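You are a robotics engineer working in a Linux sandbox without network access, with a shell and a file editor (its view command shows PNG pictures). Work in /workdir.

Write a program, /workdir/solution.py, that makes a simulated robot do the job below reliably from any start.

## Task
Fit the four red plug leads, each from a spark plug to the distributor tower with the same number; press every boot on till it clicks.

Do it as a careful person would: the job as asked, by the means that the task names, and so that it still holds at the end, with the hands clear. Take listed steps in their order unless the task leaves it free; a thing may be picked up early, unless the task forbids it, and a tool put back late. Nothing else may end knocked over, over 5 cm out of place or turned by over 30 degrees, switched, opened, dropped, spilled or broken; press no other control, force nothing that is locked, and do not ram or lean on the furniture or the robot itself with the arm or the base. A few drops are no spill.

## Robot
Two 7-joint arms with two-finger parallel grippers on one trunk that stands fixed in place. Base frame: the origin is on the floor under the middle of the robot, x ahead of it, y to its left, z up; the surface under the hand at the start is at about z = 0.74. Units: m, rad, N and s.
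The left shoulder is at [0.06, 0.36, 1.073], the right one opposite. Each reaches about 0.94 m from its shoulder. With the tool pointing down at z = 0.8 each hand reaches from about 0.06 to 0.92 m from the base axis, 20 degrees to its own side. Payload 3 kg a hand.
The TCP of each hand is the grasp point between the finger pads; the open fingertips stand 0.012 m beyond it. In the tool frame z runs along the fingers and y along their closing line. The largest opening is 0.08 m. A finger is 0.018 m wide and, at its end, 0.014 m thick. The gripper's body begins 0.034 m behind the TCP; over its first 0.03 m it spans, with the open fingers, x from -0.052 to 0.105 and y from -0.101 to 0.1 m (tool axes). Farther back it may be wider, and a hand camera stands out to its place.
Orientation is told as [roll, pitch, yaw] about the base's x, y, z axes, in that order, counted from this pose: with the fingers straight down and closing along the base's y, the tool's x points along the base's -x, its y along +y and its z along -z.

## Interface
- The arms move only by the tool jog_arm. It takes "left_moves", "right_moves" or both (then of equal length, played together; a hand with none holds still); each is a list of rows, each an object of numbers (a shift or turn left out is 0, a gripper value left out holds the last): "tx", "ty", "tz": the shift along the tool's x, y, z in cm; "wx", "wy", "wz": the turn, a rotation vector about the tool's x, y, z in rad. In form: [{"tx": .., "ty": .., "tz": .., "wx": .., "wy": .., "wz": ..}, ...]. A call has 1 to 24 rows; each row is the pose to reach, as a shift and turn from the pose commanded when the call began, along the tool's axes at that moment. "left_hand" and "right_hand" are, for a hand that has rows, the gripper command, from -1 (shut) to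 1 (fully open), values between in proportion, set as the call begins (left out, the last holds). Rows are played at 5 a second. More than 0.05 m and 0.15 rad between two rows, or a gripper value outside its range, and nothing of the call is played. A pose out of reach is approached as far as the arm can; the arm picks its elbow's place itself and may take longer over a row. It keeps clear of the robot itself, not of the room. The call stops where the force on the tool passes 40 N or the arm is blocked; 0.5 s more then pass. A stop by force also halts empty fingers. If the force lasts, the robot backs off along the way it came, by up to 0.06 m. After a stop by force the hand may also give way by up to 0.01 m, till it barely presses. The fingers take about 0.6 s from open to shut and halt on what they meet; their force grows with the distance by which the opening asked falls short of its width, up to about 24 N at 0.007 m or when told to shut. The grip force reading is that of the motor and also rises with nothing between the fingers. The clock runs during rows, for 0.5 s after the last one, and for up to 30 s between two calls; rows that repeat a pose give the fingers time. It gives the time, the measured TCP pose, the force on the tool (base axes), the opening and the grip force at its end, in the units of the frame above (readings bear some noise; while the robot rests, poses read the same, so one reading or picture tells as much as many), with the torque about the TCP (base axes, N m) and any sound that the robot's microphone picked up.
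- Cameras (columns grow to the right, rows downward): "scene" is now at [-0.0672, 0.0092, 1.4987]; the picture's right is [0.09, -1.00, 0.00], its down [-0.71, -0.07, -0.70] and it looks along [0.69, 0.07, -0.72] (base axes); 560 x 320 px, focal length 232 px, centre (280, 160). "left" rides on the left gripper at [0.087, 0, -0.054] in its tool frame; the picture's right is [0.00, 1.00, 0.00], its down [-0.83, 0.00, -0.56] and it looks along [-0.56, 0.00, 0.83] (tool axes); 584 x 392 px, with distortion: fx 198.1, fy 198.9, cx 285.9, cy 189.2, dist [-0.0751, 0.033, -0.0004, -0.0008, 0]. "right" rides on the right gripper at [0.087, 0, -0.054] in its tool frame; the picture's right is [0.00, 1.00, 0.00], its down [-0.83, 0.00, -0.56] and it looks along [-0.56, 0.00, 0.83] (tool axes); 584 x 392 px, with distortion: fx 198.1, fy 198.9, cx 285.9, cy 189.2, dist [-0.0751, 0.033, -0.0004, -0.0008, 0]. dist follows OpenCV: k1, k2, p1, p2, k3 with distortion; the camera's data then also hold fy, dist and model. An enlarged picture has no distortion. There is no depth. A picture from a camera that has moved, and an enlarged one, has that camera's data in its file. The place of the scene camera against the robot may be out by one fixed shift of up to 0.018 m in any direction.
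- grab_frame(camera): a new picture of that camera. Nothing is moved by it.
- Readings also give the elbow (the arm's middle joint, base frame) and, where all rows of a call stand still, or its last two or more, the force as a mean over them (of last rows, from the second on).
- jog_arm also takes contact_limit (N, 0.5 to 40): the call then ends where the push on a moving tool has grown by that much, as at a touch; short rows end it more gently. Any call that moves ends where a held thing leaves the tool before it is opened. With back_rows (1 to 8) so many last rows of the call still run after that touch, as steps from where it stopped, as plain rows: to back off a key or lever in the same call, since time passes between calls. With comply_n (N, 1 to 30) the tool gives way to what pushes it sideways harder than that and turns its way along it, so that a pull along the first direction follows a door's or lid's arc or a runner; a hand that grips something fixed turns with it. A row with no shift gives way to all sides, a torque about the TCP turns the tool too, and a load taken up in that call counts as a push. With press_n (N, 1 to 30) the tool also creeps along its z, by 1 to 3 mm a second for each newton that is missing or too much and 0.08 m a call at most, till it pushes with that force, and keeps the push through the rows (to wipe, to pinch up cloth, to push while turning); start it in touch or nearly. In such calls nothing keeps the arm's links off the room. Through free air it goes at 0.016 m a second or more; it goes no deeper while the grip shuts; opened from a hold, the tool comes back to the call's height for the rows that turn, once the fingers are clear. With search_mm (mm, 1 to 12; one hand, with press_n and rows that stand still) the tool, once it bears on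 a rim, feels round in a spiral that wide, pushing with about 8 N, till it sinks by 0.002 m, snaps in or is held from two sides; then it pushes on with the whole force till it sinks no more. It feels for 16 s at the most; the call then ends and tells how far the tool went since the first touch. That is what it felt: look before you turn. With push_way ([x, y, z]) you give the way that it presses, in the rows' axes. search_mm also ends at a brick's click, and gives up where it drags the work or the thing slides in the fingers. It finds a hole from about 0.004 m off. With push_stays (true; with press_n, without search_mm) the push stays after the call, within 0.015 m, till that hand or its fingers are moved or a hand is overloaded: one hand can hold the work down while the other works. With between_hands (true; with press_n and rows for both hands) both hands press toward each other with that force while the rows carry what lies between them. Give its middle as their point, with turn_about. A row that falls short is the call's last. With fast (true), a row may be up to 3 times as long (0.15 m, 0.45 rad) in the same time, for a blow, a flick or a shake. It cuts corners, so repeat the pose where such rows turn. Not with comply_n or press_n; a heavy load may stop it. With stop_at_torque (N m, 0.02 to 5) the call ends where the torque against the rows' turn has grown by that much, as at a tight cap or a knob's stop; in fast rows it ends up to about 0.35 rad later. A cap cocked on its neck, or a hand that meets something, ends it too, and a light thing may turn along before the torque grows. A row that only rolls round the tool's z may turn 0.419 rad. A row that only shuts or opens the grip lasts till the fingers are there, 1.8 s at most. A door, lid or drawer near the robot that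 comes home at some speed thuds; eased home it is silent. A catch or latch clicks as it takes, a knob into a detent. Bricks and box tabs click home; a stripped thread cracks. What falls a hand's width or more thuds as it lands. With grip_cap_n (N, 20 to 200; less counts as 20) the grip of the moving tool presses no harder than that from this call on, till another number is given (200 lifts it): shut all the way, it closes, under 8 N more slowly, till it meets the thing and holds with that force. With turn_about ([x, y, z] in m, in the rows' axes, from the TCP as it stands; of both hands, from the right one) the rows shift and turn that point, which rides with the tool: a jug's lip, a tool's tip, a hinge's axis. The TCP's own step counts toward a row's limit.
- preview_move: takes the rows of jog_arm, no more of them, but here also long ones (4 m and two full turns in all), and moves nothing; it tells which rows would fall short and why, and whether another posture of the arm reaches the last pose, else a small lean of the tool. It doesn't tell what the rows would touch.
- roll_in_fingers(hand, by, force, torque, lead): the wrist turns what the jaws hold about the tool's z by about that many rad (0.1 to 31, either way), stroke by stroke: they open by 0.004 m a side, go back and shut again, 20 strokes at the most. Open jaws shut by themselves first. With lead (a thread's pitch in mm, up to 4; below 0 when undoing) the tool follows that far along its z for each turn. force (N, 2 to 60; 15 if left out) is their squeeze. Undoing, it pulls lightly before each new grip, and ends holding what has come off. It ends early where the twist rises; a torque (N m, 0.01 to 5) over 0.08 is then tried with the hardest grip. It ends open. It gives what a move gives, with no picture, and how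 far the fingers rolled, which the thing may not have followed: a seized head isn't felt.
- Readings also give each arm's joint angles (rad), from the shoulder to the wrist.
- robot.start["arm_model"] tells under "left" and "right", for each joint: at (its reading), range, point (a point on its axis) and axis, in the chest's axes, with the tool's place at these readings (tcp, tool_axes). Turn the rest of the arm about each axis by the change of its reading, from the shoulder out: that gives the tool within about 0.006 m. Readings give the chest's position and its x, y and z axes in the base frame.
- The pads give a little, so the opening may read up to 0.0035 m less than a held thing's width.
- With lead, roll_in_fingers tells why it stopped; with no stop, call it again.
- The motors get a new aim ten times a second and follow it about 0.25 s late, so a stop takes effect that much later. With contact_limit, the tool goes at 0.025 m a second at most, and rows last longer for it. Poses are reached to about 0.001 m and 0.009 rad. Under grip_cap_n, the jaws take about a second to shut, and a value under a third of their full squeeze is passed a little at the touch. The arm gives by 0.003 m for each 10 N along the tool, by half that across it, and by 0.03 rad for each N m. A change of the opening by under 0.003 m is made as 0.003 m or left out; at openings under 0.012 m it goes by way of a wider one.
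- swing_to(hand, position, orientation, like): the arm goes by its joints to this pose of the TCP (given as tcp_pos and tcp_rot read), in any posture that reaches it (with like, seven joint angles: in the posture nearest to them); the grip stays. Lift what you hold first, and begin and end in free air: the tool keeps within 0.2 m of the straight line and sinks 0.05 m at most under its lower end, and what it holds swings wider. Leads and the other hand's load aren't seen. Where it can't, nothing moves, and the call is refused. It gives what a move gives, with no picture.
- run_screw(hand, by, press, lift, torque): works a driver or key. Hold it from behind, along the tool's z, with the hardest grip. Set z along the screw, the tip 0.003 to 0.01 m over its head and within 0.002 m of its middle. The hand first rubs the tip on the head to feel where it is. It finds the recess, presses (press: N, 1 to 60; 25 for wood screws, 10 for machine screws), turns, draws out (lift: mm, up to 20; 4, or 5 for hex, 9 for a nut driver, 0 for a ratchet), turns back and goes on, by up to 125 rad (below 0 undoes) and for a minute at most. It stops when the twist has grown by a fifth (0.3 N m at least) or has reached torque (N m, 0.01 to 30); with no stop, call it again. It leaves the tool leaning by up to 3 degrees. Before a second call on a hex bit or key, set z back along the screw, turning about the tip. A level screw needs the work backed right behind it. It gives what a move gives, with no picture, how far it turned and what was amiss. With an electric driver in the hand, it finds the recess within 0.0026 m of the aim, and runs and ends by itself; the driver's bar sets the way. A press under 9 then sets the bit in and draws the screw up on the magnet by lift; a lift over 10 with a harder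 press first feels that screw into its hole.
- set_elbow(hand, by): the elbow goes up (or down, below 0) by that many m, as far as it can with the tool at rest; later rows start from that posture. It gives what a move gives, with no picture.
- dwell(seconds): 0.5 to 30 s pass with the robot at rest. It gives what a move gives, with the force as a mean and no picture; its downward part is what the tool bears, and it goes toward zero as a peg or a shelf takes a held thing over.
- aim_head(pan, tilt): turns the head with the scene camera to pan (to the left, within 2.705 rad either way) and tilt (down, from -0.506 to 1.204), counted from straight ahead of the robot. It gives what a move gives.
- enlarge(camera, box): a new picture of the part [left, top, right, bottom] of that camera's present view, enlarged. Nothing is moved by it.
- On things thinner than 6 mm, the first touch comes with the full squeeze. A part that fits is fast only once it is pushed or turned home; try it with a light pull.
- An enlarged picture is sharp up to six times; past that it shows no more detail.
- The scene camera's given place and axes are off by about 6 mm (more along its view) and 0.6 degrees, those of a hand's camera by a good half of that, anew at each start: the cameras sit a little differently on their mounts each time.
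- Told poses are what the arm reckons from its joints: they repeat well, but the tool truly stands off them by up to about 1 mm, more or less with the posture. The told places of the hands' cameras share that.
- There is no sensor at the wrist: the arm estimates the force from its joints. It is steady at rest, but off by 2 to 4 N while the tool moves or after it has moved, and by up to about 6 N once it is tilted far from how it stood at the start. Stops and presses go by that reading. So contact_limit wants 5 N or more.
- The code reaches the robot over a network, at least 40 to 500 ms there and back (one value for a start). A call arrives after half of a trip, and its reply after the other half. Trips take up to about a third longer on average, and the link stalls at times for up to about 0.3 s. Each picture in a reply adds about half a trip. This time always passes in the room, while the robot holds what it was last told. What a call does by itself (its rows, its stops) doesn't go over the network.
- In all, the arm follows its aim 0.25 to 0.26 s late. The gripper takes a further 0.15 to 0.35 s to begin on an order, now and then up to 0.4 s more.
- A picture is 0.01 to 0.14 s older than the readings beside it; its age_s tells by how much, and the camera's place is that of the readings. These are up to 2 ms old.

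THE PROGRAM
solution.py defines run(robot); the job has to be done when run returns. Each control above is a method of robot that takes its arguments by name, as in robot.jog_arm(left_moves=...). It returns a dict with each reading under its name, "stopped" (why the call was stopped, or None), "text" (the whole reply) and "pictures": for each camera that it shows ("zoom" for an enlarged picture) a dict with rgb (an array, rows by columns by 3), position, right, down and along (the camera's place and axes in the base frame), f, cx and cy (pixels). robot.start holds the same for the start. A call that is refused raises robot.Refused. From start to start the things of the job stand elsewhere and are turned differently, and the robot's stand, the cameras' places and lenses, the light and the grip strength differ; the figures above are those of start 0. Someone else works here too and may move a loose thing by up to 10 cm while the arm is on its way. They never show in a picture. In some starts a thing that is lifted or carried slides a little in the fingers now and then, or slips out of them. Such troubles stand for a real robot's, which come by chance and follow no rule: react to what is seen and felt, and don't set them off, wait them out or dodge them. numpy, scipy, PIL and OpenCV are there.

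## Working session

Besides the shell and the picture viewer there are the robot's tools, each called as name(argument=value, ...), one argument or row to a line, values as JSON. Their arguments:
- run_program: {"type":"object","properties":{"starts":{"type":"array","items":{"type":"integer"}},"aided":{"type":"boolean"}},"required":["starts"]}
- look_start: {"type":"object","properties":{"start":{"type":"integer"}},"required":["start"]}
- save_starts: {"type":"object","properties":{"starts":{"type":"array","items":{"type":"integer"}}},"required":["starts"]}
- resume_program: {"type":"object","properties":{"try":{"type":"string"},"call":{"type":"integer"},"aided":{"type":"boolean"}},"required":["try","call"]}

Start 0 reads:
clock: 0.0
left_tcp_pos: [0.5903, 0.2647, 1.1372]
left_tcp_rot: [0.0, 0.0, 0.0]
left_contact_force: [0.0, 0.0, 0.0]
left_torque: [0.0, 0.0, 0.0]
left_gripper_width: 0.08
left_grasp_force: 0.2
left_joint angles: [0.068, -0.066, 0.108, 1.976, 0.007, 1.232, 0.173]
left_elbow: [0.12, 0.3469, 1.3941]
right_tcp_pos: [0.5452, -0.1643, 1.1341]
right_tcp_rot: [0.0, 0.0, 0.0]
right_contact_force: [0.0, 0.0, 0.0]
right_torque: [0.0, 0.0, 0.0]
right_gripper_width: 0.08
right_grasp_force: 0.0
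right_joint angles: [0.274, -0.113, 0.106, 2.037, 0.012, 1.218, 0.374]
right_elbow: [0.1011, -0.3391, 1.396]
chest position: [0.0, 0.0, 1.0731]
chest axes: [[1.0, 0.0, 0.0], [0.0, 1.0, 0.0], [0.0, 0.0, 1.0]]
head pan, tilt: [0.094, 0.799]
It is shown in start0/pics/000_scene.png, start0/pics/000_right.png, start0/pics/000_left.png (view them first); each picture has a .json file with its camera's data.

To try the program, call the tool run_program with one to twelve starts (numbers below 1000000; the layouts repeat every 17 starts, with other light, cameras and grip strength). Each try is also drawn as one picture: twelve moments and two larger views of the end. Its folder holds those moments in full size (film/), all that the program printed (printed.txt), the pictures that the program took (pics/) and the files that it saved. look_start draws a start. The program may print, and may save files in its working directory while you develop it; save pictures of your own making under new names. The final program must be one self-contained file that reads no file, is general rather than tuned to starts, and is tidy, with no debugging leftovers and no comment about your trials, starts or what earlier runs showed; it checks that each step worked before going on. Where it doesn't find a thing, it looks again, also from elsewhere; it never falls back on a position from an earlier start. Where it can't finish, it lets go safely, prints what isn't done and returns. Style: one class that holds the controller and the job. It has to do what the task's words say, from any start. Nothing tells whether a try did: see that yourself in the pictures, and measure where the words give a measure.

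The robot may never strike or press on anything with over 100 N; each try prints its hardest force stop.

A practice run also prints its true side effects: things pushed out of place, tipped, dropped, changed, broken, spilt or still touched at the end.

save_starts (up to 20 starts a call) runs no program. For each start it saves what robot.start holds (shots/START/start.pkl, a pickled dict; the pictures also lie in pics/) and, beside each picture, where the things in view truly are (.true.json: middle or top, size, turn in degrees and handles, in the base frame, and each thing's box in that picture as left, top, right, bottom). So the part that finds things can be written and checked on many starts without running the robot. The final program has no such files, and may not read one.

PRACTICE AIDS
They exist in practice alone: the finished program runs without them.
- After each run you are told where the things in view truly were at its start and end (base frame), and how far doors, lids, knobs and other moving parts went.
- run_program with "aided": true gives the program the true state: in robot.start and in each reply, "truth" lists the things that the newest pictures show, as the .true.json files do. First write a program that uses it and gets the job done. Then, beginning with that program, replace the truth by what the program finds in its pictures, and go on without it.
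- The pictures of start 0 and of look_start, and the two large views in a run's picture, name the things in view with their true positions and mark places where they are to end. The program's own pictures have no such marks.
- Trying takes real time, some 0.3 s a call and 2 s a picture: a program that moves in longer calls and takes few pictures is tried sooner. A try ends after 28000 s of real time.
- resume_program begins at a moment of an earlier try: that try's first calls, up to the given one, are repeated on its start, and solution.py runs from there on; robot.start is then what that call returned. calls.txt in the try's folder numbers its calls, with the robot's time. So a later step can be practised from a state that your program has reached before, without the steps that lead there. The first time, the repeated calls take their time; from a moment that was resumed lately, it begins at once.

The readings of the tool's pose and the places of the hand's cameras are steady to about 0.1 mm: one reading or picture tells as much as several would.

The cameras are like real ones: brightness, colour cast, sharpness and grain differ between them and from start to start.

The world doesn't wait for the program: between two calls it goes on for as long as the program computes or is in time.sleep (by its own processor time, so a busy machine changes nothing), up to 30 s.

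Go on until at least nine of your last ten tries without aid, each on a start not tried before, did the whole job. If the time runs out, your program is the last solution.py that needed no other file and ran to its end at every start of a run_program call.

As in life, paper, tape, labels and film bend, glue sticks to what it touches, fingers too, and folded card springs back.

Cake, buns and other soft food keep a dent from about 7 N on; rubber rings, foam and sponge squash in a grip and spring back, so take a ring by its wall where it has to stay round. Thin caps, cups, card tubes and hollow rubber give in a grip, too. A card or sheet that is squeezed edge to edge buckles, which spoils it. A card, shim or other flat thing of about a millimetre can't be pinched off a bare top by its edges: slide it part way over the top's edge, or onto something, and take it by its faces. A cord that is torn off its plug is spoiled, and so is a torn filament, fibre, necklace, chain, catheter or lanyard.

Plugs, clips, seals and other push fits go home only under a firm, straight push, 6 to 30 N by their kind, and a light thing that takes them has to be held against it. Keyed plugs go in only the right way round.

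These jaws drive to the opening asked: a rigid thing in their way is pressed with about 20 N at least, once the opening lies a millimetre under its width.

```bash
cd /workdir; ls -laR . | head -50; cat start0/pics/*.json; nproc; free -g; python3 -c "import cv2, numpy, scipy; print(cv2.__version__, numpy.__version__, scipy.__version__)"
```

```text
.:
total 16
drwxr-xr-x  4 agent agent 4096 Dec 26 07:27 .
drwxr-xr-x 22 root  root  4096 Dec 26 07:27 ..
drwxr-xr-x  2 agent agent 4096 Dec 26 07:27 pics
drwxr-xr-x  3 agent agent 4096 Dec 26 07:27 start0

./pics:
total 8
drwxr-xr-x 2 agent agent 4096 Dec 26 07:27 .
drwxr-xr-x 4 agent agent 4096 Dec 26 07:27 ..

./start0:
total 12
drwxr-xr-x 3 agent agent 4096 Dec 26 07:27 .
drwxr-xr-x 4 agent agent 4096 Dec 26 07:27 ..
drwxr-xr-x 2 agent agent 4096 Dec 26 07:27 pics

./start0/pics:
total 992
drwxr-xr-x 2 agent agent   4096 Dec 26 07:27 .
drwxr-xr-x 3 agent agent   4096 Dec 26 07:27 ..
-rw-r--r-- 1 agent agent    272 Jan  1  1970 000_left.json
-rw-r--r-- 1 agent agent 309268 Jan  1  1970 000_left.png
-rw-r--r-- 1 agent agent    276 Jan  1  1970 000_right.json
-rw-r--r-- 1 agent agent 384720 Jan  1  1970 000_right.png
-rw-r--r-- 1 agent agent    197 Jan  1  1970 000_scene.json
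-rw-r--r-- 1 agent agent 298909 Jan  1  1970 000_scene.png
{"position": [0.5043, 0.2646, 1.1919], "right": [-0.0004, 1.0, -0.0], "down": [0.8266, 0.0004, 0.5627], "along": [0.5627, 0.0002, -0.8266], "f": 198.1, "cx": 285.9, "cy": 189.2, "fy": 198.9, "dist": [-0.0751, 0.033, -0.0004, -0.0008, 0], "model": "radial", "age_s": 0.016}{"position": [0.459, -0.1641, 1.1881], "right": [0.0004, 1.0, -0.0002], "down": [0.8265, -0.0002, 0.5629], "along": [0.5629, -0.0003, -0.8266], "f": 198.1, "cx": 285.9, "cy": 189.2, "fy": 198.9, "dist": [-0.0751, 0.033, -0.0004, -0.0008, 0], "model": "radial", "age_s": 0.033}{"position": [-0.0672, 0.0092, 1.4987], "right": [0.0947, -0.9955, 0.0], "down": [-0.7143, -0.068, -0.6966], "along": [0.6934, 0.066, -0.7175], "f": 232.4, "cx": 280.0, "cy": 160.0, "age_s": 0.025}2
               total        used        free      shared  buff/cache   available
Mem:               3           0           3           0           0           3
Swap:              0           0           0
4.12.0 2.3.5 1.16.1
```

View /workdir/start0/pics/000_scene.png

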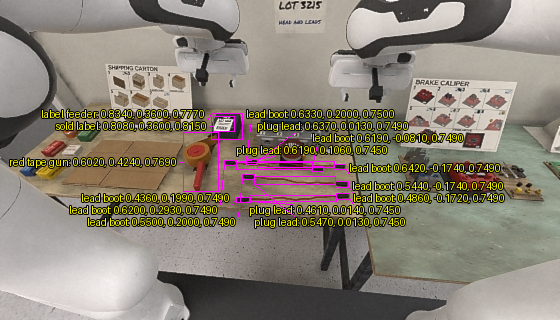

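View /workdir/start0/pics/000_right.png

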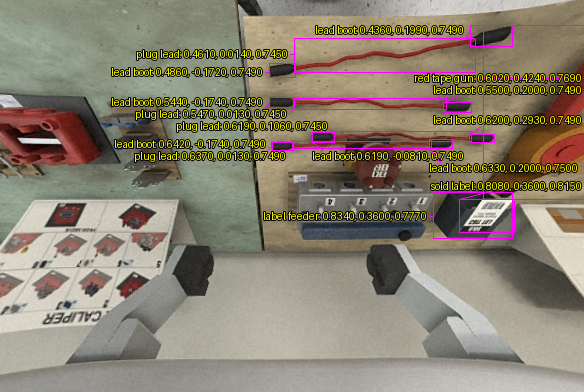

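View /workdir/start0/pics/000_left.png

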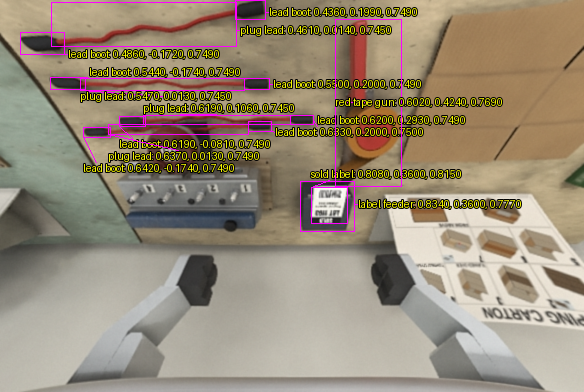

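save_starts(
  starts=[0,1,2,3,4,5,6,7,8,9,10,11,12,13,14,15,16],
)

```text
shots/0: start.pkl, pics/000_scene.true.json, pics/000_right.true.json, pics/000_left.true.json
shots/1: start.pkl, pics/000_scene.true.json, pics/000_right.true.json, pics/000_left.true.json
shots/2: start.pkl, pics/000_scene.true.json, pics/000_right.true.json, pics/000_left.true.json
shots/3: start.pkl, pics/000_scene.true.json, pics/000_right.true.json, pics/000_left.true.json
shots/4: start.pkl, pics/000_scene.true.json, pics/000_right.true.json, pics/000_left.true.json
shots/5: start.pkl, pics/000_scene.true.json, pics/000_right.true.json, pics/000_left.true.json
shots/6: start.pkl, pics/000_scene.true.json, pics/000_right.true.json, pics/000_left.true.json
shots/7: start.pkl, pics/000_scene.true.json, pics/000_right.true.json, pics/000_left.true.json
shots/8: start.pkl, pics/000_scene.true.json, pics/000_right.true.json, pics/000_left.true.json
shots/9: start.pkl, pics/000_scene.true.json, pics/000_right.true.json, pics/000_left.true.json
shots/10: start.pkl, pics/000_scene.true.json, pics/000_right.true.json, pics/000_left.true.json
shots/11: start.pkl, pics/000_scene.true.json, pics/000_right.true.json, pics/000_left.true.json
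shots/12: start.pkl, pics/000_scene.true.json, pics/000_right.true.json, pics/000_left.true.json
shots/13: start.pkl, pics/000_scene.true.json, pics/000_right.true.json, pics/000_left.true.json
shots/14: start.pkl, pics/000_scene.true.json, pics/000_right.true.json, pics/000_left.true.json
shots/15: start.pkl, pics/000_scene.true.json, pics/000_right.true.json, pics/000_left.true.json
shots/16: start.pkl, pics/000_scene.true.json, pics/000_right.true.json, pics/000_left.true.json
```

```bash
cd /workdir; ls shots/0 shots/0/pics; cat shots/0/pics/000_right.true.json; echo; cat shots/0/pics/000_scene.true.json; echo; python3 -c "
import pickle
d=pickle.load(open('shots/0/start.pkl','rb'))
for k,v in d.items():
    if k=='pictures':
        for c,p in v.items():
            print(c,{a:(b if a!='rgb' else b.shape) for a,b in p.items()})
    else: print(k,repr(v))
"; pip list 2>/dev/null
```

```text
shots/0:
pics
start.pkl

shots/0/pics:
000_left.json
000_left.png
000_left.true.json
000_right.json
000_right.png
000_right.true.json
000_scene.json
000_scene.png
000_scene.true.json
{"time_s": 0.0, "things": [{"name": "plug lead", "centre": [0.461, 0.014, 0.745], "corners": [[0.439, 0.177, 0.749], [0.483, -0.15, 0.749], [0.483, -0.15, 0.749], [0.439, 0.177, 0.749]], "top_z": 0.75, "box": [294, 38, 475, 72]}, {"name": "lead boot", "centre": [0.436, 0.199, 0.749], "size": [0.019, 0.019, 0.048], "yaw": 8.0, "tilt": 90, "foot_top_z": [0.74, 0.759], "box": [470, 25, 512, 46]}, {"name": "lead boot", "centre": [0.486, -0.172, 0.749], "size": [0.019, 0.019, 0.048], "yaw": -173.0, "tilt": 90, "foot_top_z": [0.74, 0.759], "box": [269, 63, 295, 77]}, {"name": "plug lead", "centre": [0.619, 0.106, 0.745], "corners": [[0.62, 0.271, 0.749], [0.619, -0.059, 0.749], [0.619, -0.059, 0.749], [0.62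, 0.271, 0.749]], "top_z": 0.75, "box": [334, 131, 471, 141]}, {"name": "lead boot", "centre": [0.62, 0.293, 0.749], "size": [0.019, 0.019, 0.048], "yaw": 2.0, "tilt": 90, "foot_top_z": [0.74, 0.759], "box": [469, 134, 494, 142]}, {"name": "lead boot", "centre": [0.619, -0.081, 0.749], "size": [0.019, 0.019, 0.048], "yaw": 179.0, "tilt": 90, "foot_top_z": [0.74, 0.759], "box": [312, 132, 334, 142]}, {"name": "plug lead", "centre": [0.547, 0.013, 0.745], "corners": [[0.549, 0.178, 0.749], [0.545, -0.152, 0.749], [0.545, -0.152, 0.749], [0.549, 0.178, 0.749]], "top_z": 0.75, "box": [293, 98, 446, 109]}, {"name": "lead boot", "centre": [0.55, 0.2, 0.749], "size": [0.019, 0.019, 0.048], "yaw": 0.0, "tilt": 90, "foot_top_z": [0.74, 0.759], "box": [443, 102, 471, 112]}, {"name": "lead boot", "centre": [0.544, -0.174, 0.749], "size": [0.019, 0.019, 0.048], "yaw": 178.0, "tilt": 90, "foot_top_z": [0.74, 0.759], "box": [269, 97, 294, 107]}, {"name": "plug lead", "centre": [0.637, 0.013, 0.749], "corners": [[0.633, 0.179, 0.751], [0.641, -0.152, 0.749], [0.641, -0.152, 0.749], [0.633, 0.179, 0.751]], "top_z": 0.752, "box": [292, 141, 431, 148]}, {"name": "lead boot", "centre": [0.633, 0.2, 0.75], "size": [0.019, 0.019, 0.048], "yaw": -169.0, "tilt": 88, "foot_top_z": [0.738, 0.762], "box": [429, 139, 452, 148]}, {"name": "lead boot", "centre": [0.642, -0.174, 0.749], "size": [0.019, 0.019, 0.048], "yaw": 1.0, "tilt": 90, "foot_top_z": [0.738, 0.76], "box": [272, 142, 293, 150]}, {"name": "sold label", "centre": [0.808, 0.36, 0.815], "size": [0.076, 0.114, 0.0], "yaw": -90.0, "tilt": 0, "foot_top_z": [0.814, 0.816], "box": [459, 199, 514, 232]}, {"name": "red tape gun", "centre": [0.602, 0.424, 0.769], "size": [0.307, 0.125, 0.058], "yaw": 10.0, "tilt": 0, "foot_top_z": [0.74, 0.798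], "handles": [[0.513, 0.391, 0.769]], "box": [483, 25, 663, 199]}, {"name": "label feeder", "centre": [0.834, 0.36, 0.777], "size": [0.12, 0.118, 0.075], "yaw": -90.0, "tilt": 0, "foot_top_z": [0.74, 0.815], "box": [433, 192, 512, 238]}]}
{"time_s": 0.0, "things": [{"name": "plug lead", "centre": [0.461, 0.014, 0.745], "corners": [[0.439, 0.177, 0.749], [0.483, -0.15, 0.749], [0.483, -0.15, 0.749], [0.439, 0.177, 0.749]], "top_z": 0.75, "box": [249, 195, 336, 201]}, {"name": "lead boot", "centre": [0.436, 0.199, 0.749], "size": [0.019, 0.019, 0.048], "yaw": 8.0, "tilt": 90, "foot_top_z": [0.74, 0.759], "box": [236, 197, 250, 202]}, {"name": "lead boot", "centre": [0.486, -0.172, 0.749], "size": [0.019, 0.019, 0.048], "yaw": -173.0, "tilt": 90, "foot_top_z": [0.74, 0.759], "box": [336, 193, 349, 199]}, {"name": "plug lead", "centre": [0.619, 0.106, 0.745], "corners": [[0.62, 0.271, 0.749], [0.619, -0.059, 0.749], [0.619, -0.059, 0.749], [0.62, 0.271, 0.749]], "top_z": 0.75, "box": [236, 162, 312, 169]}, {"name": "lead boot", "centre": [0.62, 0.293, 0.749], "size": [0.019, 0.019, 0.048], "yaw": 2.0, "tilt": 90, "foot_top_z": [0.74, 0.759], "box": [224, 160, 236, 165]}, {"name": "lead boot", "centre": [0.619, -0.081, 0.749], "size": [0.019, 0.019, 0.048], "yaw": 179.0, "tilt": 90, "foot_top_z": [0.74, 0.759], "box": [312, 166, 323, 171]}, {"name": "plug lead", "centre": [0.547, 0.013, 0.745], "corners": [[0.549, 0.178, 0.749], [0.545, -0.152, 0.749], [0.545, -0.152, 0.749], [0.549, 0.178, 0.749]], "top_z": 0.75, "box": [254, 176, 335, 184]}, {"name": "lead boot", "centre": [0.55, 0.2, 0.749], "size": [0.019, 0.019, 0.048], "yaw": 0.0, "tilt": 90, "foot_top_z": [0.74, 0.759], "box": [242, 174, 254, 179]}, {"name": "lead boot", "centre": [0.544, -0.174, 0.749], "size": [0.019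, 0.019, 0.048], "yaw": 178.0, "tilt": 90, "foot_top_z": [0.74, 0.759], "box": [335, 181, 348, 187]}, {"name": "plug lead", "centre": [0.637, 0.013, 0.749], "corners": [[0.633, 0.179, 0.751], [0.641, -0.152, 0.749], [0.641, -0.152, 0.749], [0.633, 0.179, 0.751]], "top_z": 0.752, "box": [257, 161, 334, 167]}, {"name": "lead boot", "centre": [0.633, 0.2, 0.75], "size": [0.019, 0.019, 0.048], "yaw": -169.0, "tilt": 88, "foot_top_z": [0.738, 0.762], "box": [246, 159, 257, 164]}, {"name": "lead boot", "centre": [0.642, -0.174, 0.749], "size": [0.019, 0.019, 0.048], "yaw": 1.0, "tilt": 90, "foot_top_z": [0.738, 0.76], "box": [333, 164, 345, 169]}, {"name": "sold label", "centre": [0.808, 0.36, 0.815], "size": [0.076, 0.114, 0.0], "yaw": -90.0, "tilt": 0, "foot_top_z": [0.814, 0.816], "box": [213, 116, 234, 131]}, {"name": "red tape gun", "centre": [0.602, 0.424, 0.769], "size": [0.307, 0.125, 0.058], "yaw": 10.0, "tilt": 0, "foot_top_z": [0.74, 0.798], "handles": [[0.513, 0.391, 0.769]], "box": [183, 132, 218, 191]}, {"name": "label feeder", "centre": [0.834, 0.36, 0.777], "size": [0.12, 0.118, 0.075], "yaw": -90.0, "tilt": 0, "foot_top_z": [0.74, 0.815], "box": [211, 113, 242, 139]}]}
stopped None
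text 'clock: 0.0\nleft_tcp_pos: [0.5903, 0.2647, 1.1372]\nleft_tcp_rot: [0.0, 0.0, 0.0]\nleft_contact_force: [0.0, 0.0, 0.0]\nleft_torque: [0.0, 0.0, 0.0]\nleft_gripper_width: 0.08\nleft_grasp_force: 0.2\nleft_joint angles: [0.068, -0.066, 0.108, 1.976, 0.007, 1.232, 0.173]\nleft_elbow: [0.12, 0.3469, 1.3941]\nright_tcp_pos: [0.5452, -0.1643, 1.1341]\nright_tcp_rot: [0.0, 0.0, 0.0]\nright_contact_force: [0.0, 0.0, 0.0]\nright_torque: [0.0, 0.0, 0.0]\nright_gripper_width: 0.08\nright_grasp_force: 0.0\nright_joint angles: [0.274, -0.113, 0.106, 2.037, 0.012, 1.218, 0.374]\nright_elbow: [0.1011, -0.3391, 1.396]\nchest position: [0.0, 0.0, 1.0731]\nchest axes: [[1.0, 0.0, 0.0], [0.0, 1.0, 0.0], [0.0, 0.0, 1.0]]\nhead pan, tilt: [0.094, 0.799]'
clock 0.0
left_tcp_pos [0.5903, 0.2647, 1.1372]
left_tcp_rot [0.0, 0.0, 0.0]
left_contact_force [0.0, 0.0, 0.0]
left_torque [0.0, 0.0, 0.0]
left_gripper_width 0.08
left_grasp_force 0.2
left_joint angles [0.068, -0.066, 0.108, 1.976, 0.007, 1.232, 0.173]
left_elbow [0.12, 0.3469, 1.3941]
right_tcp_pos [0.5452, -0.1643, 1.1341]
right_tcp_rot [0.0, 0.0, 0.0]
right_contact_force [0.0, 0.0, 0.0]
right_torque [0.0, 0.0, 0.0]
right_gripper_width 0.08
right_grasp_force 0.0
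right_joint angles [0.274, -0.113, 0.106, 2.037, 0.012, 1.218, 0.374]
right_elbow [0.1011, -0.3391, 1.396]
chest position [0.0, 0.0, 1.0731]
chest axes [[1.0, 0.0, 0.0], [0.0, 1.0, 0.0], [0.0, 0.0, 1.0]]
head pan, tilt [0.094, 0.799]
scene {'position': array([-0.0672,  0.0092,  1.4987]), 'right': array([ 0.0947, -0.9955,  0.    ]), 'down': array([-0.7143, -0.068 , -0.6966]), 'along': array([ 0.6934,  0.066 , -0.7175]), 'f': 232.4, 'cx': 280.0, 'cy': 160.0, 'age_s': 0.025, 'rgb': (320, 560, 3)}
right {'position': array([ 0.459 , -0.1641,  1.1881]), 'right': array([ 4.e-04,  1.e+00, -2.e-04]), 'down': array([ 8.265e-01, -2.000e-04,  5.629e-01]), 'along': array([ 5.629e-01, -3.000e-04, -8.266e-01]), 'f': 198.1, 'cx': 285.9, 'cy': 189.2, 'fy': 198.9, 'dist': array([-0.0751,  0.033 , -0.0004, -0.0008,  0.    ]), 'model': 'radial', 'age_s': 0.033, 'rgb': (392, 584, 3)}
left {'position': array([0.5043, 0.2646, 1.1919]), 'right': array([-4.e-04,  1.e+00, -0.e+00]), 'down': array([8.266e-01, 4.000e-04, 5.627e-01]), 'along': array([ 5.627e-01,  2.000e-04, -8.266e-01]), 'f': 198.1, 'cx': 285.9, 'cy': 189.2, 'fy': 198.9, 'dist': array([-0.0751,  0.033 , -0.0004, -0.0008,  0.    ]), 'model': 'radial', 'age_s': 0.016, 'rgb': (392, 584, 3)}
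arm_model {'left': {'at': [0.06737, -0.06685, 0.10786, 1.97519, 0.0075, 1.2329, 0.17296], 'range': [[-2.86234, 2.86234], [-1.72788, 1.72788], [-2.86234, 2.86234], [0.10472, 3.03687], [-2.86234, 2.86234], [-0.57596, 3.12414], [-3.64774, 2.07694]], 'point': [[0.06, 0.36, 0.0], [0.06, 0.36, 0.0], [0.0389, 0.3614, 0.3153], [0.12, 0.347, 0.3208], [0.5037, 0.2796, 0.2713], [0.5037, 0.2796, 0.2713], [0.5904, 0.2645, 0.1643]], 'axis': [[0.0, 0.0, -1.0], [0.0673, 0.9977, 0.0], [0.0667, -0.0045, -0.9978], [0.1741, 0.9847, 0.0072], [-0.9295, 0.1619, 0.3315], [0.1717, 0.9852, 0.0002], [0.0, -0.0002, 1.0]], 'slides': [False, False, False, False, False, False, False], 'tcp': [0.5904, 0.2645, 0.0643], 'tool_axes': [[-1.0, -0.0003, 0.0], [-0.0003, 1.0, 0.0002], [0.0, 0.0002, -1.0]]}, 'right': {'at': [0.27332, -0.11414, 0.10559, 2.03645, 0.01292, 1.21841, 0.37437], 'range': [[-2.86234, 2.86234], [-1.72788, 1.72788], [-2.86234, 2.86234], [0.10472, 3.03687], [-2.86234, 2.86234], [-0.57596, 3.12414], [-3.64774, 2.07694]], 'point': [[0.06, -0.36, 0.0], [0.06, -0.36, 0.0], [0.0253, -0.3697, 0.3139], [0.1015, -0.3393, 0.3233], [0.4631, -0.1963, 0.2683], [0.4631, -0.1963, 0.2683], [0.545, -0.1642, 0.1613]], 'axis': [[0.0, 0.0, 1.0], [-0.2699, 0.9629, 0.0], [-0.1097, -0.0308, 0.9935], [-0.3693, 0.9292, -0.012], [0.8738, 0.3428, -0.3449], [-0.3652, 0.9309, 0.0001], [0.0003, 0.0002, -1.0]], 'slides': [False, False, False, False, False, False, False], 'tcp': [0.5451, -0.1641, 0.0613], 'tool_axes': [[-1.0, 0.0005, -0.0003], [0.0005, 1.0, 0.0002], [0.0003, 0.0002, -1.0]]}}
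```

```bash
cd /workdir; mkdir -p v; cat > mont.py <<'E'
import sys,cv2,numpy as np
def mont(files,out,cols,scale=1,crop=None,labels=True):
    ims=[]
    for f in files:
        im=cv2.imread(f) if isinstance(f,str) else f
        if crop: im=im[crop[1]:crop[3],crop[0]:crop[2]]
        im=cv2.resize(im,None,fx=scale,fy=scale,interpolation=cv2.INTER_CUBIC if scale>1 else cv2.INTER_AREA)
        if labels and isinstance(f,str): cv2.putText(im,f[-28:],(3,12),0,0.45,(0,255,255),1)
        ims.append(im)
    h=max(i.shape[0] for i in ims);w=max(i.shape[1] for i in ims)
    rows=(len(ims)+cols-1)//cols
    M=np.zeros((rows*h,cols*w,3),np.uint8)
    for k,i in enumerate(ims):
        M[k//cols*h:k//cols*h+i.shape[0],k%cols*w:k%cols*w+i.shape[1]]=i
    cv2.imwrite(out,M)
E
python3 -c "
from mont import *
mont([f'shots/{i}/pics/000_scene.png' for i in range(17)],'v/scene.png',4,2,(160,90,400,230))
mont([f'shots/{i}/pics/000_right.png' for i in range(9)],'v/r1.png',3,1)
mont([f'shots/{i}/pics/000_right.png' for i in range(9,17)],'v/r2.png',3,1)
"
```

```text
(no output)
```

View /workdir/v/scene.png

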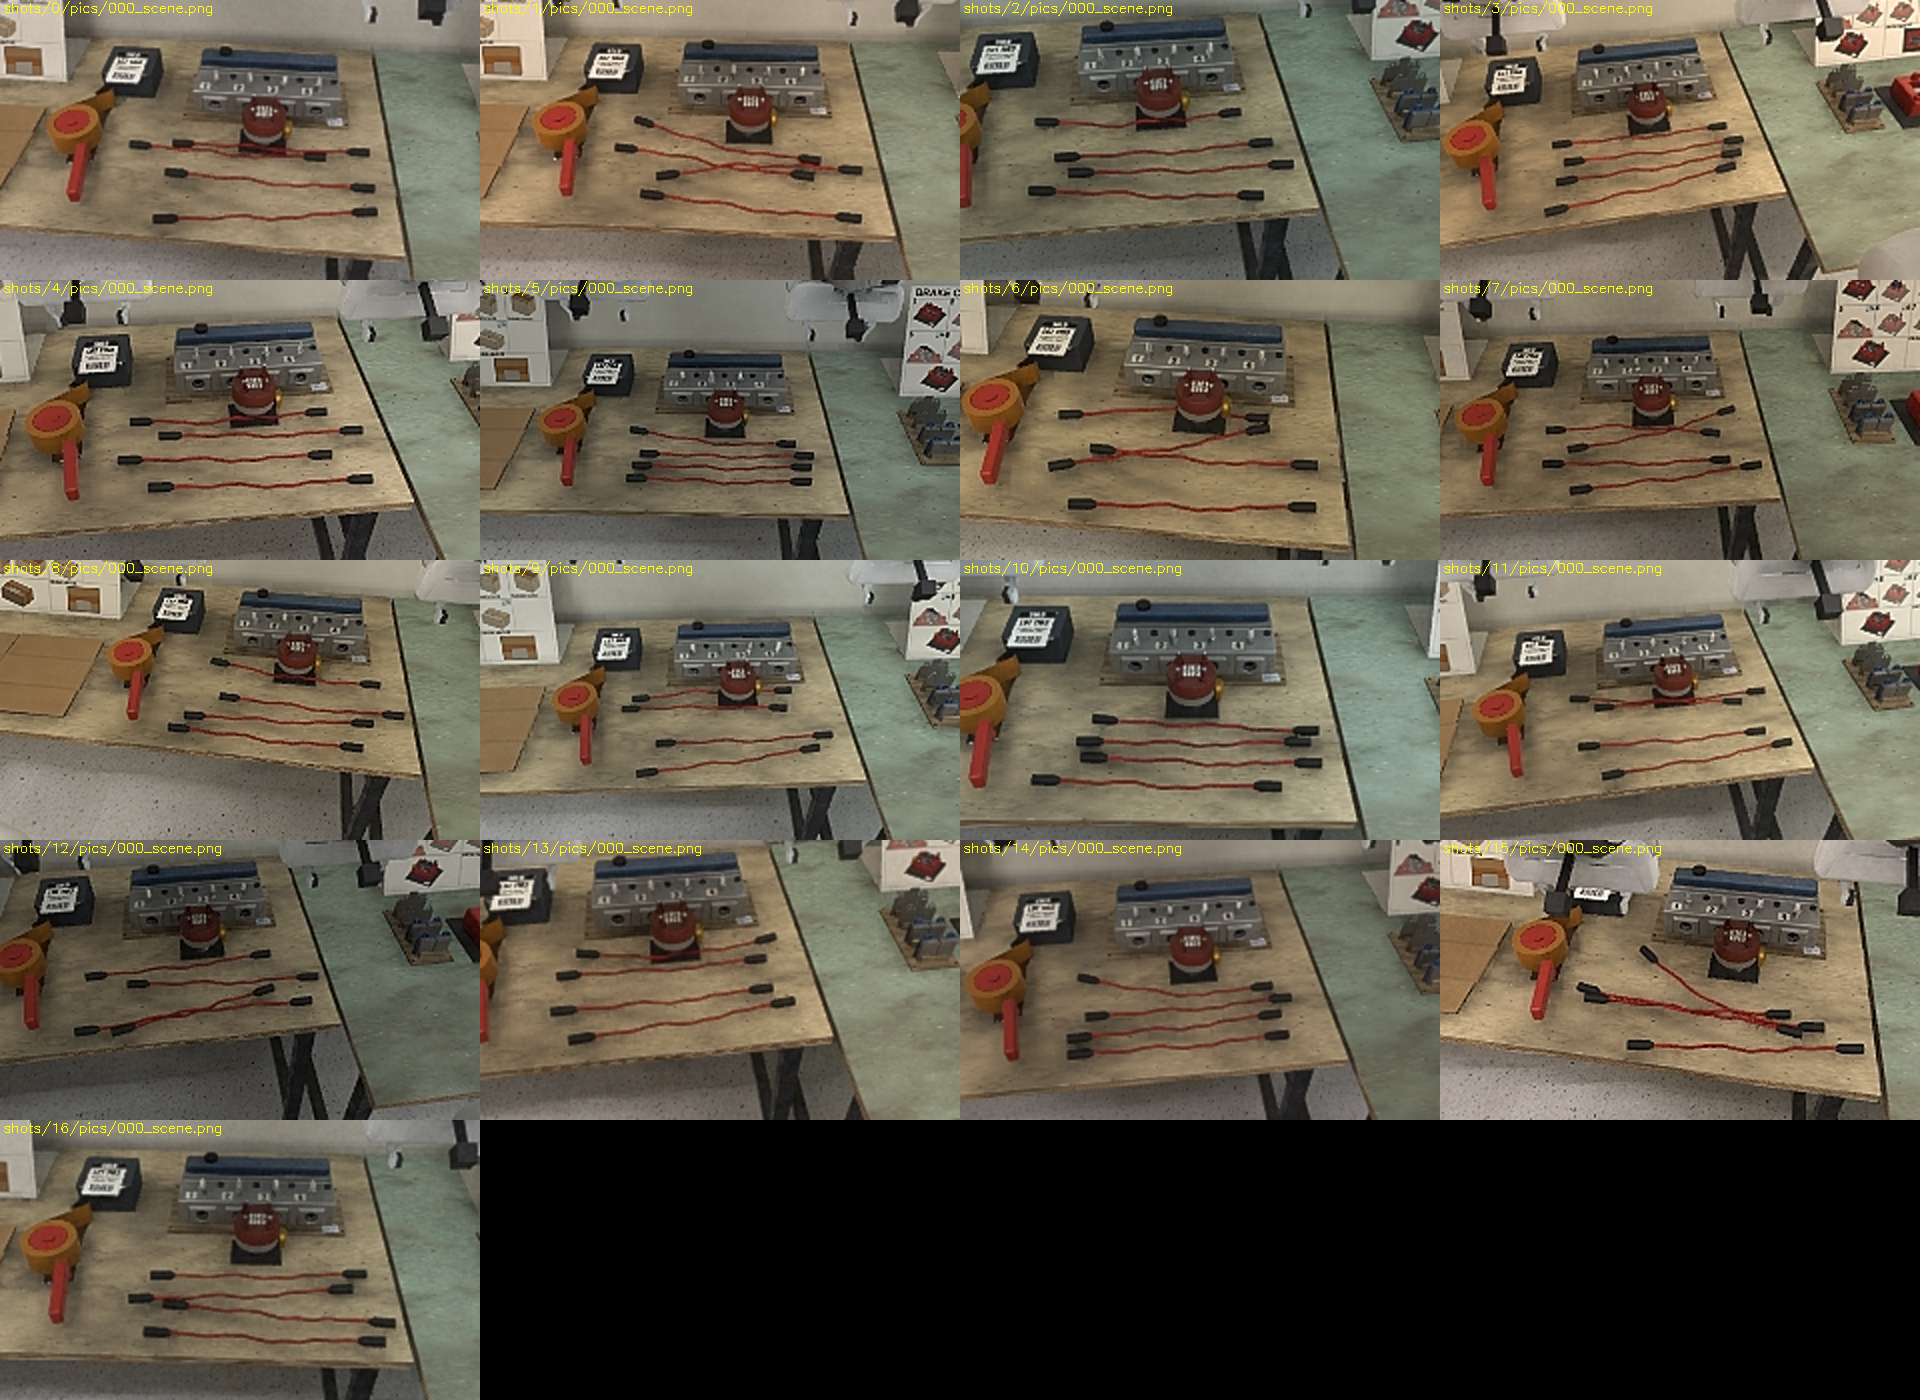

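View /workdir/v/r1.png

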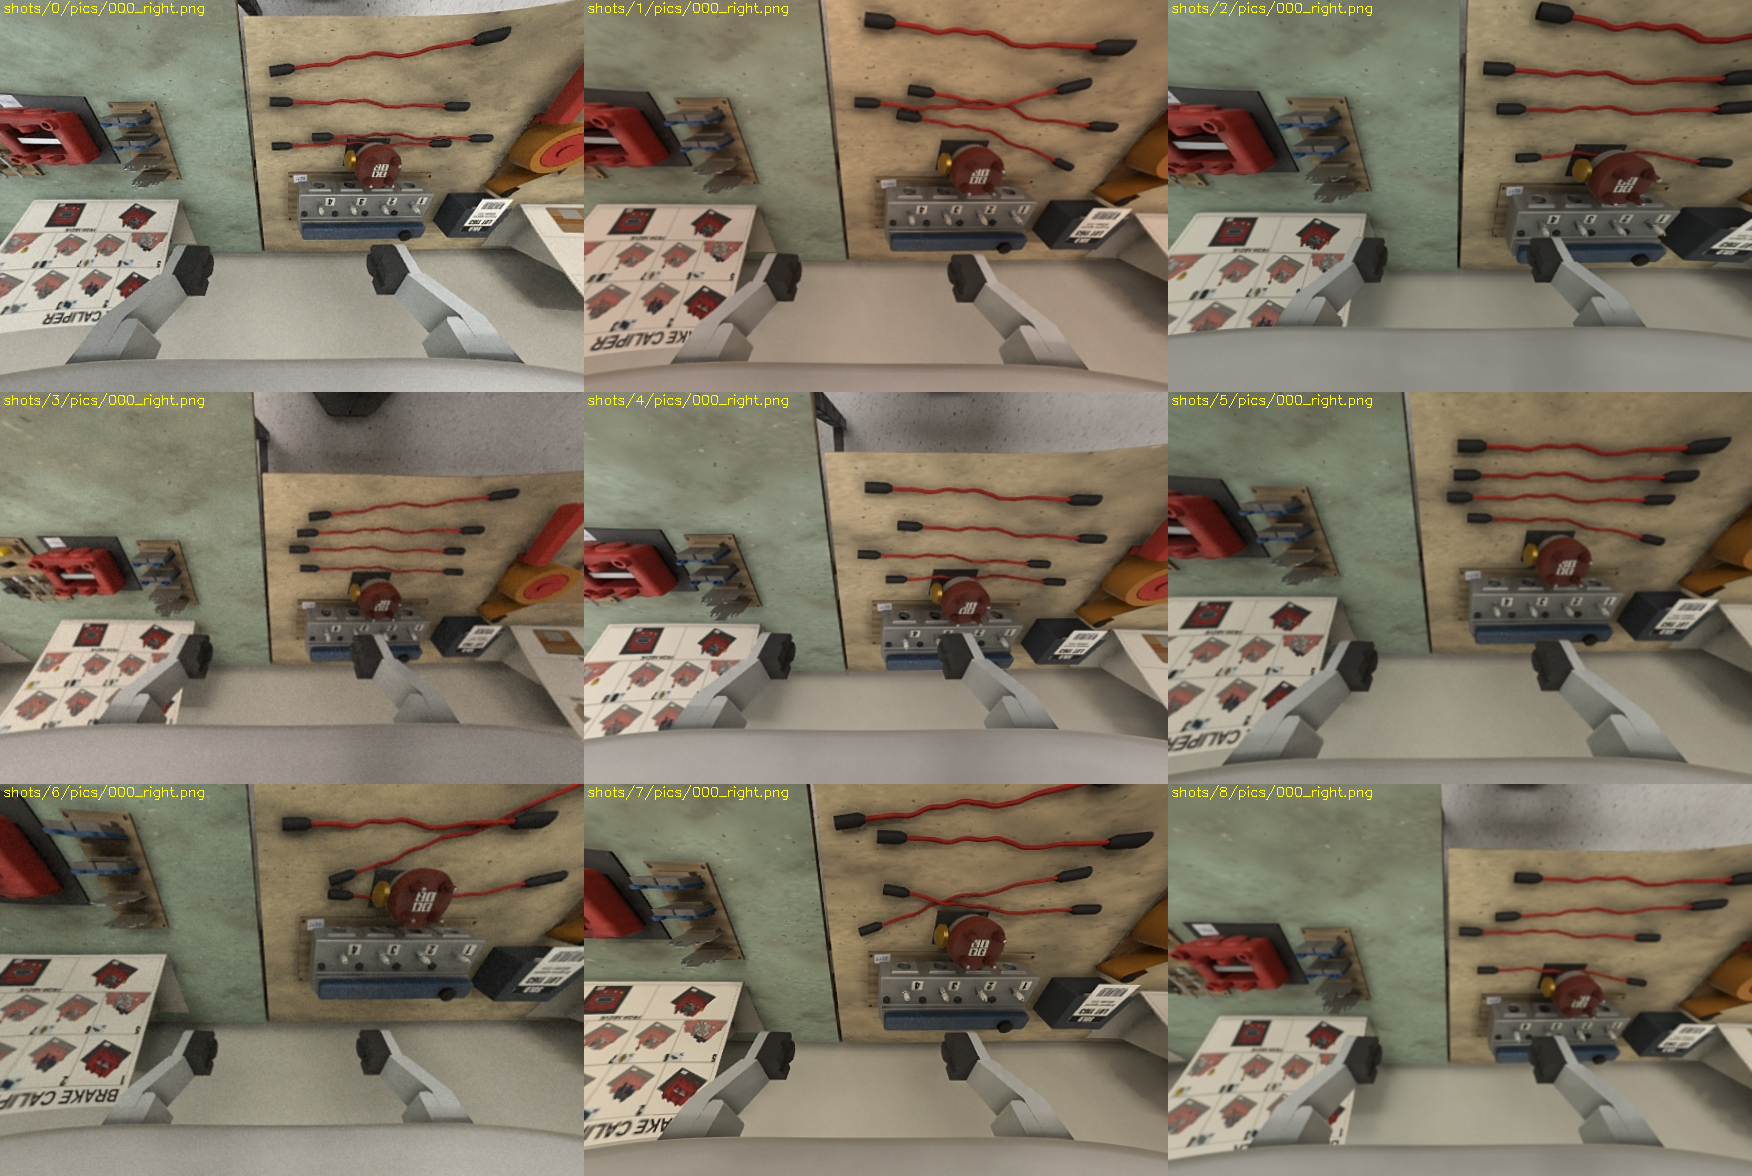

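View /workdir/v/r2.png

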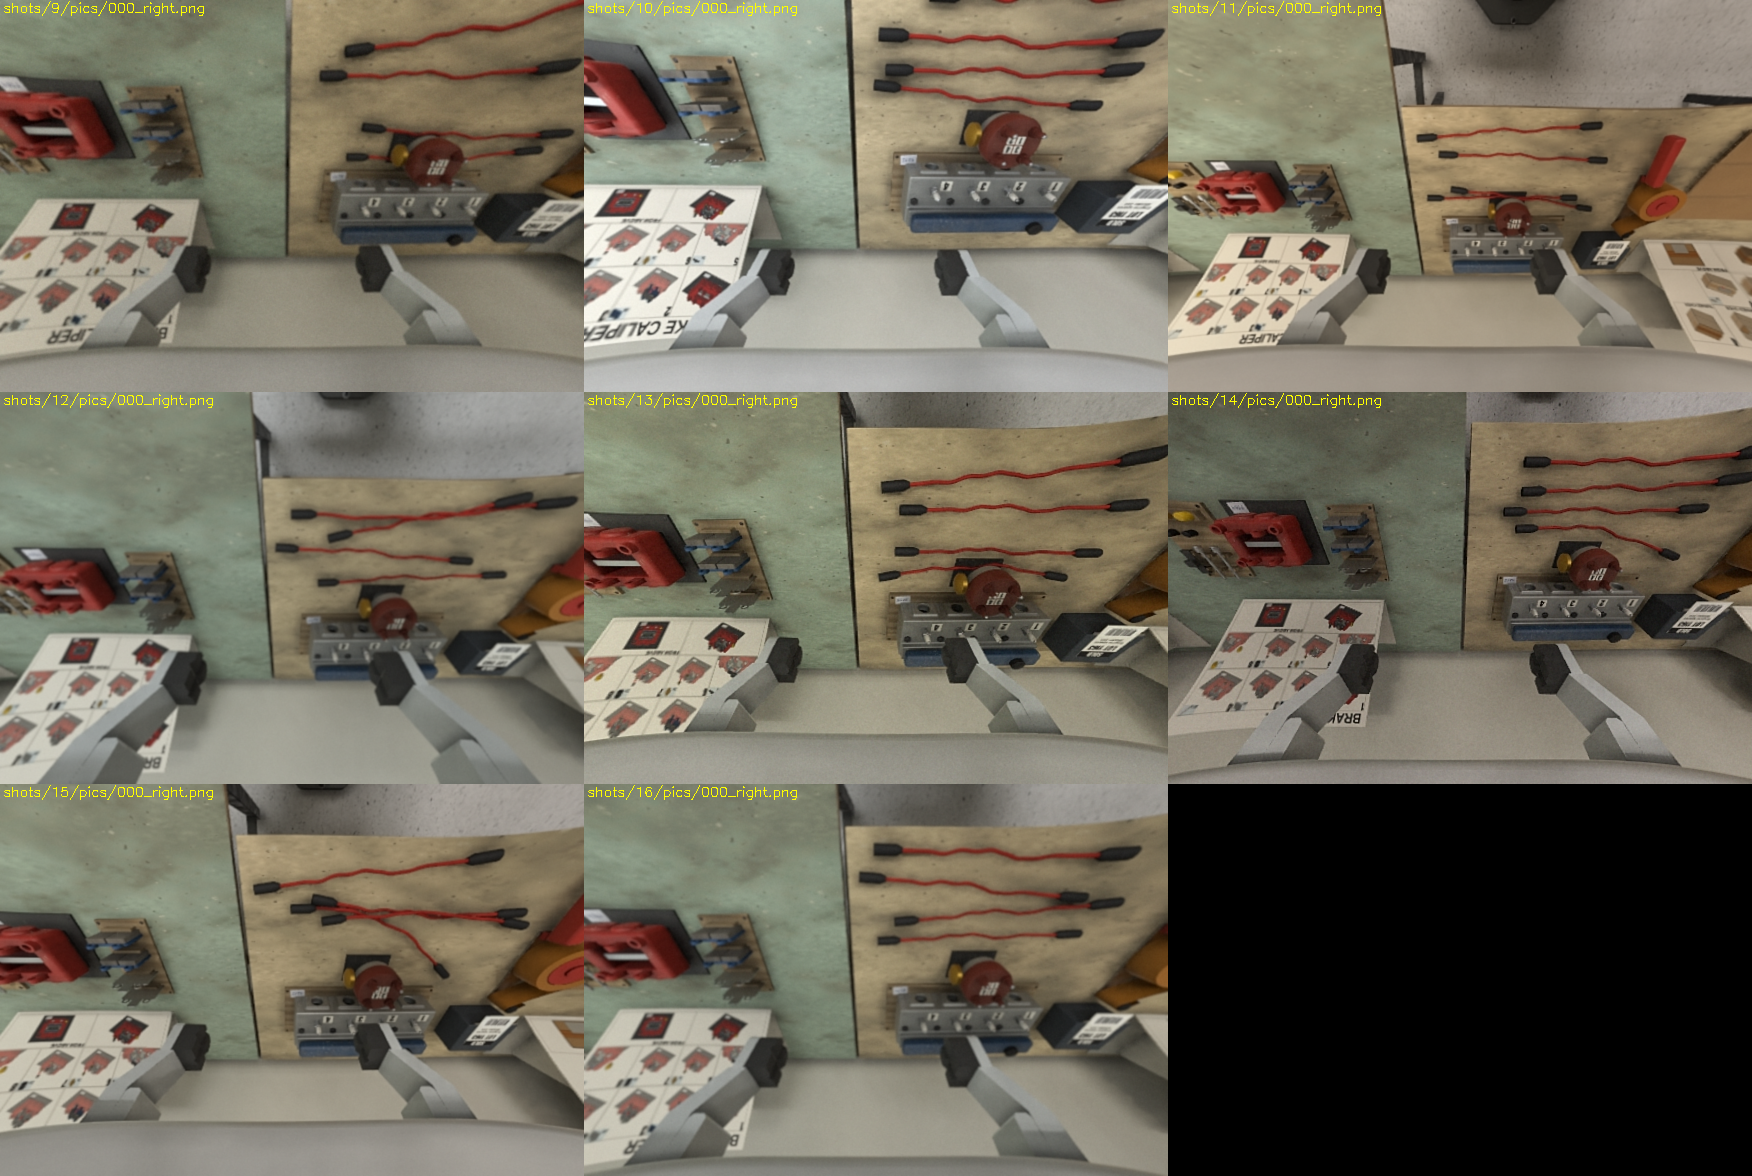

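```bash
cd /workdir; python3 -c "
import json,pickle
for i in range(17):
    t=json.load(open(f'shots/{i}/pics/000_scene.true.json'))
    d=pickle.load(open(f'shots/{i}/start.pkl','rb'))
    print(i,d['left_tcp_pos'],d['right_tcp_pos'],d['left_tcp_rot'],d['chest position'],d['head pan, tilt'], d['pictures']['right']['f'],d['pictures']['left']['f'],d['pictures']['scene']['f'])
    print('   ',' '.join(str(x['centre'])+'/%d/%d'%(x['yaw'],x['tilt']) for x in t['things'] if x['name']=='lead boot'))
    print('   ',[(x['name'],x['centre'],x['yaw']) for x in t['things'] if 'lead' not in x['name']])
"
cat > solution.py <<'E'
import numpy as np, cv2, pickle
from scipy.spatial.transform import Rotation as Rot
R0=np.diag([-1.,1,-1])
def rotm(rpy): return Rot.from_euler('xyz',rpy).as_matrix()@R0
class C:
    def __init__(s,robot):
        s.r=robot; s.last=robot.start; s.n=0
    def pose(s,h): return np.array(s.last[h+'_tcp_pos']),rotm(s.last[h+'_tcp_rot'])
    def move(s,h,p,R,**kw):
        p0,Rc=s.pose(h)
        d=Rc.T@(np.array(p)-p0); w=Rot.from_matrix(Rc.T@R).as_rotvec()
        n=int(max(np.linalg.norm(d)/0.04,np.linalg.norm(w)/0.13))+1
        rows=[dict(zip(['tx','ty','tz','wx','wy','wz'],map(float,np.r_[d*100,w]*(k+1)/n))) for k in range(n)]
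        s.last=s.r.jog_arm(**{h+'_moves':rows},**kw)
        print(s.last['text']); print(list(s.last['pictures']))
    def save(s,name,p):
        pickle.dump(p,open(name+'.pkl','wb'))
def run(robot):
    c=C(robot)
    print(robot.start.get('truth'))
    r=robot.enlarge(camera='scene',box=[240,100,340,170]); print(r['text'],r.keys()); c.save('scene',r['pictures'])
    print({k:v for k,v in r['pictures']['zoom'].items() if k!='rgb'})
    c.move('right',[0.80,0.0,1.02],rotm([0,0.3,0]))
    r=robot.grab_frame(camera='right'); c.save('a',r['pictures'])
    r=robot.enlarge(camera='right',box=[186,40,386,240]); c.save('az',r['pictures'])
    print({k:v for k,v in r['pictures']['zoom'].items() if k!='rgb'}, r['pictures']['zoom']['rgb'].shape)
    c.move('right',[0.70,0.0,0.95],rotm([0,0.0,0]))
    r=robot.grab_frame(camera='right'); c.save('b',r['pictures'])
    r=robot.enlarge(camera='right',box=[186,40,386,240]); c.save('bz',r['pictures'])
    c.move('right',[0.56,-0.12,0.82],rotm([0,0.0,0]))
    r=robot.grab_frame(camera='right'); c.save('c',r['pictures'])
    r=robot.enlarge(camera='right',box=[100,40,300,240]); c.save('cz',r['pictures'])
E
```

```text
0 [0.5903, 0.2647, 1.1372] [0.5452, -0.1643, 1.1341] [0.0, 0.0, 0.0] [0.0, 0.0, 1.0731] [0.094, 0.799] 198.1 198.1 232.4
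    [0.436, 0.199, 0.749]/8/90 [0.486, -0.172, 0.749]/-173/90 [0.62, 0.293, 0.749]/2/90 [0.619, -0.081, 0.749]/179/90 [0.55, 0.2, 0.749]/0/90 [0.544, -0.174, 0.749]/178/90 [0.633, 0.2, 0.75]/-169/88 [0.642, -0.174, 0.749]/1/90
    [('sold label', [0.808, 0.36, 0.815], -90.0), ('red tape gun', [0.602, 0.424, 0.769], 10.0), ('label feeder', [0.834, 0.36, 0.777], -90.0)]
1 [0.576, 0.2333, 1.1358] [0.6203, -0.2158, 1.0881] [0.0, 0.0, 0.0] [-0.0001, 0.0, 1.073] [0.042, 0.782] 198.1 198.1 242.5
    [0.52, 0.167, 0.749]/-5/90 [0.482, -0.205, 0.749]/173/90 [0.643, 0.241, 0.749]/-5/90 [0.582, -0.127, 0.749]/171/90 [0.573, 0.144, 0.749]/12/90 [0.602, -0.226, 0.749]/177/90 [0.726, 0.215, 0.749]/-22/90 [0.627, -0.145, 0.749]/170/90
    [('red tape gun', [0.652, 0.374, 0.769], 10.0), ('sold label', [0.858, 0.31, 0.815], -90.0)]
2 [0.6622, 0.2203, 1.1399] [0.623, -0.3063, 1.0404] [0.0, 0.0, 0.002] [-0.0001, -0.0001, 1.073] [-0.11, 0.794] 198.1 198.1 257.9
    [0.533, 0.202, 0.749]/-7/90 [0.485, -0.169, 0.749]/172/90 [0.569, 0.135, 0.749]/-2/90 [0.551, -0.239, 0.749]/176/90 [0.611, 0.163, 0.749]/0/90 [0.611, -0.211, 0.749]/179/90 [0.711, 0.21, 0.75]/176/93 [0.702, -0.163, 0.749]/3/91
    [('caliper pad', [0.617, -0.545, 0.78], -90.0), ('caliper pad', [0.665, -0.545, 0.78], -90.0), ('pad shim', [0.715, -0.545, 0.786], -90.0), ('pad shim', [0.757, -0.545, 0.786], -90.0)]
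3 [0.6067, 0.1683, 1.0378] [0.4541, -0.2966, 1.1119] [0.0, 0.0, 0.0] [-0.0, 0.0, 1.0729] [-0.178, 0.836] 198.1 198.1 207.5
    [0.435, 0.15, 0.749]/8/90 [0.482, -0.221, 0.749]/-174/90 [0.508, 0.129, 0.749]/2/90 [0.521, -0.245, 0.749]/-179/90 [0.561, 0.113, 0.749]/0/90 [0.561, -0.261, 0.749]/179/90 [0.619, 0.14, 0.749]/-1/90 [0.612, -0.234, 0.749]/178/90
    [('sold label', [0.808, 0.26, 0.815], -90.0), ('red tape gun', [0.602, 0.324, 0.769], 10.0), ('label feeder', [0.834, 0.26, 0.777], -90.0)]
4 [0.6431, 0.1549, 1.0483] [0.5348, -0.3157, 1.062] [0.0, -0.002, 0.0] [0.0, 0.0001, 1.0731] [-0.101, 0.763] 198.1 198.1 250.2
    [0.524, 0.075, 0.749]/-2/90 [0.507, -0.299, 0.749]/177/90 [0.598, 0.136, 0.749]/-3/90 [0.575, -0.237, 0.749]/176/90 [0.705, 0.119, 0.75]/178/91 [0.698, -0.255, 0.749]/1/90 [0.657, 0.058, 0.749]/-3/90 [0.636, -0.316, 0.749]/176/90Traceback (most recent call last):
  File "<string>", line 8, in <module>
    print('   ',[(x['name'],x['centre'],x['yaw']) for x in t['things'] if 'lead' not in x['name']])
                                        ~^^^^^^^
KeyError: 'yaw'
```

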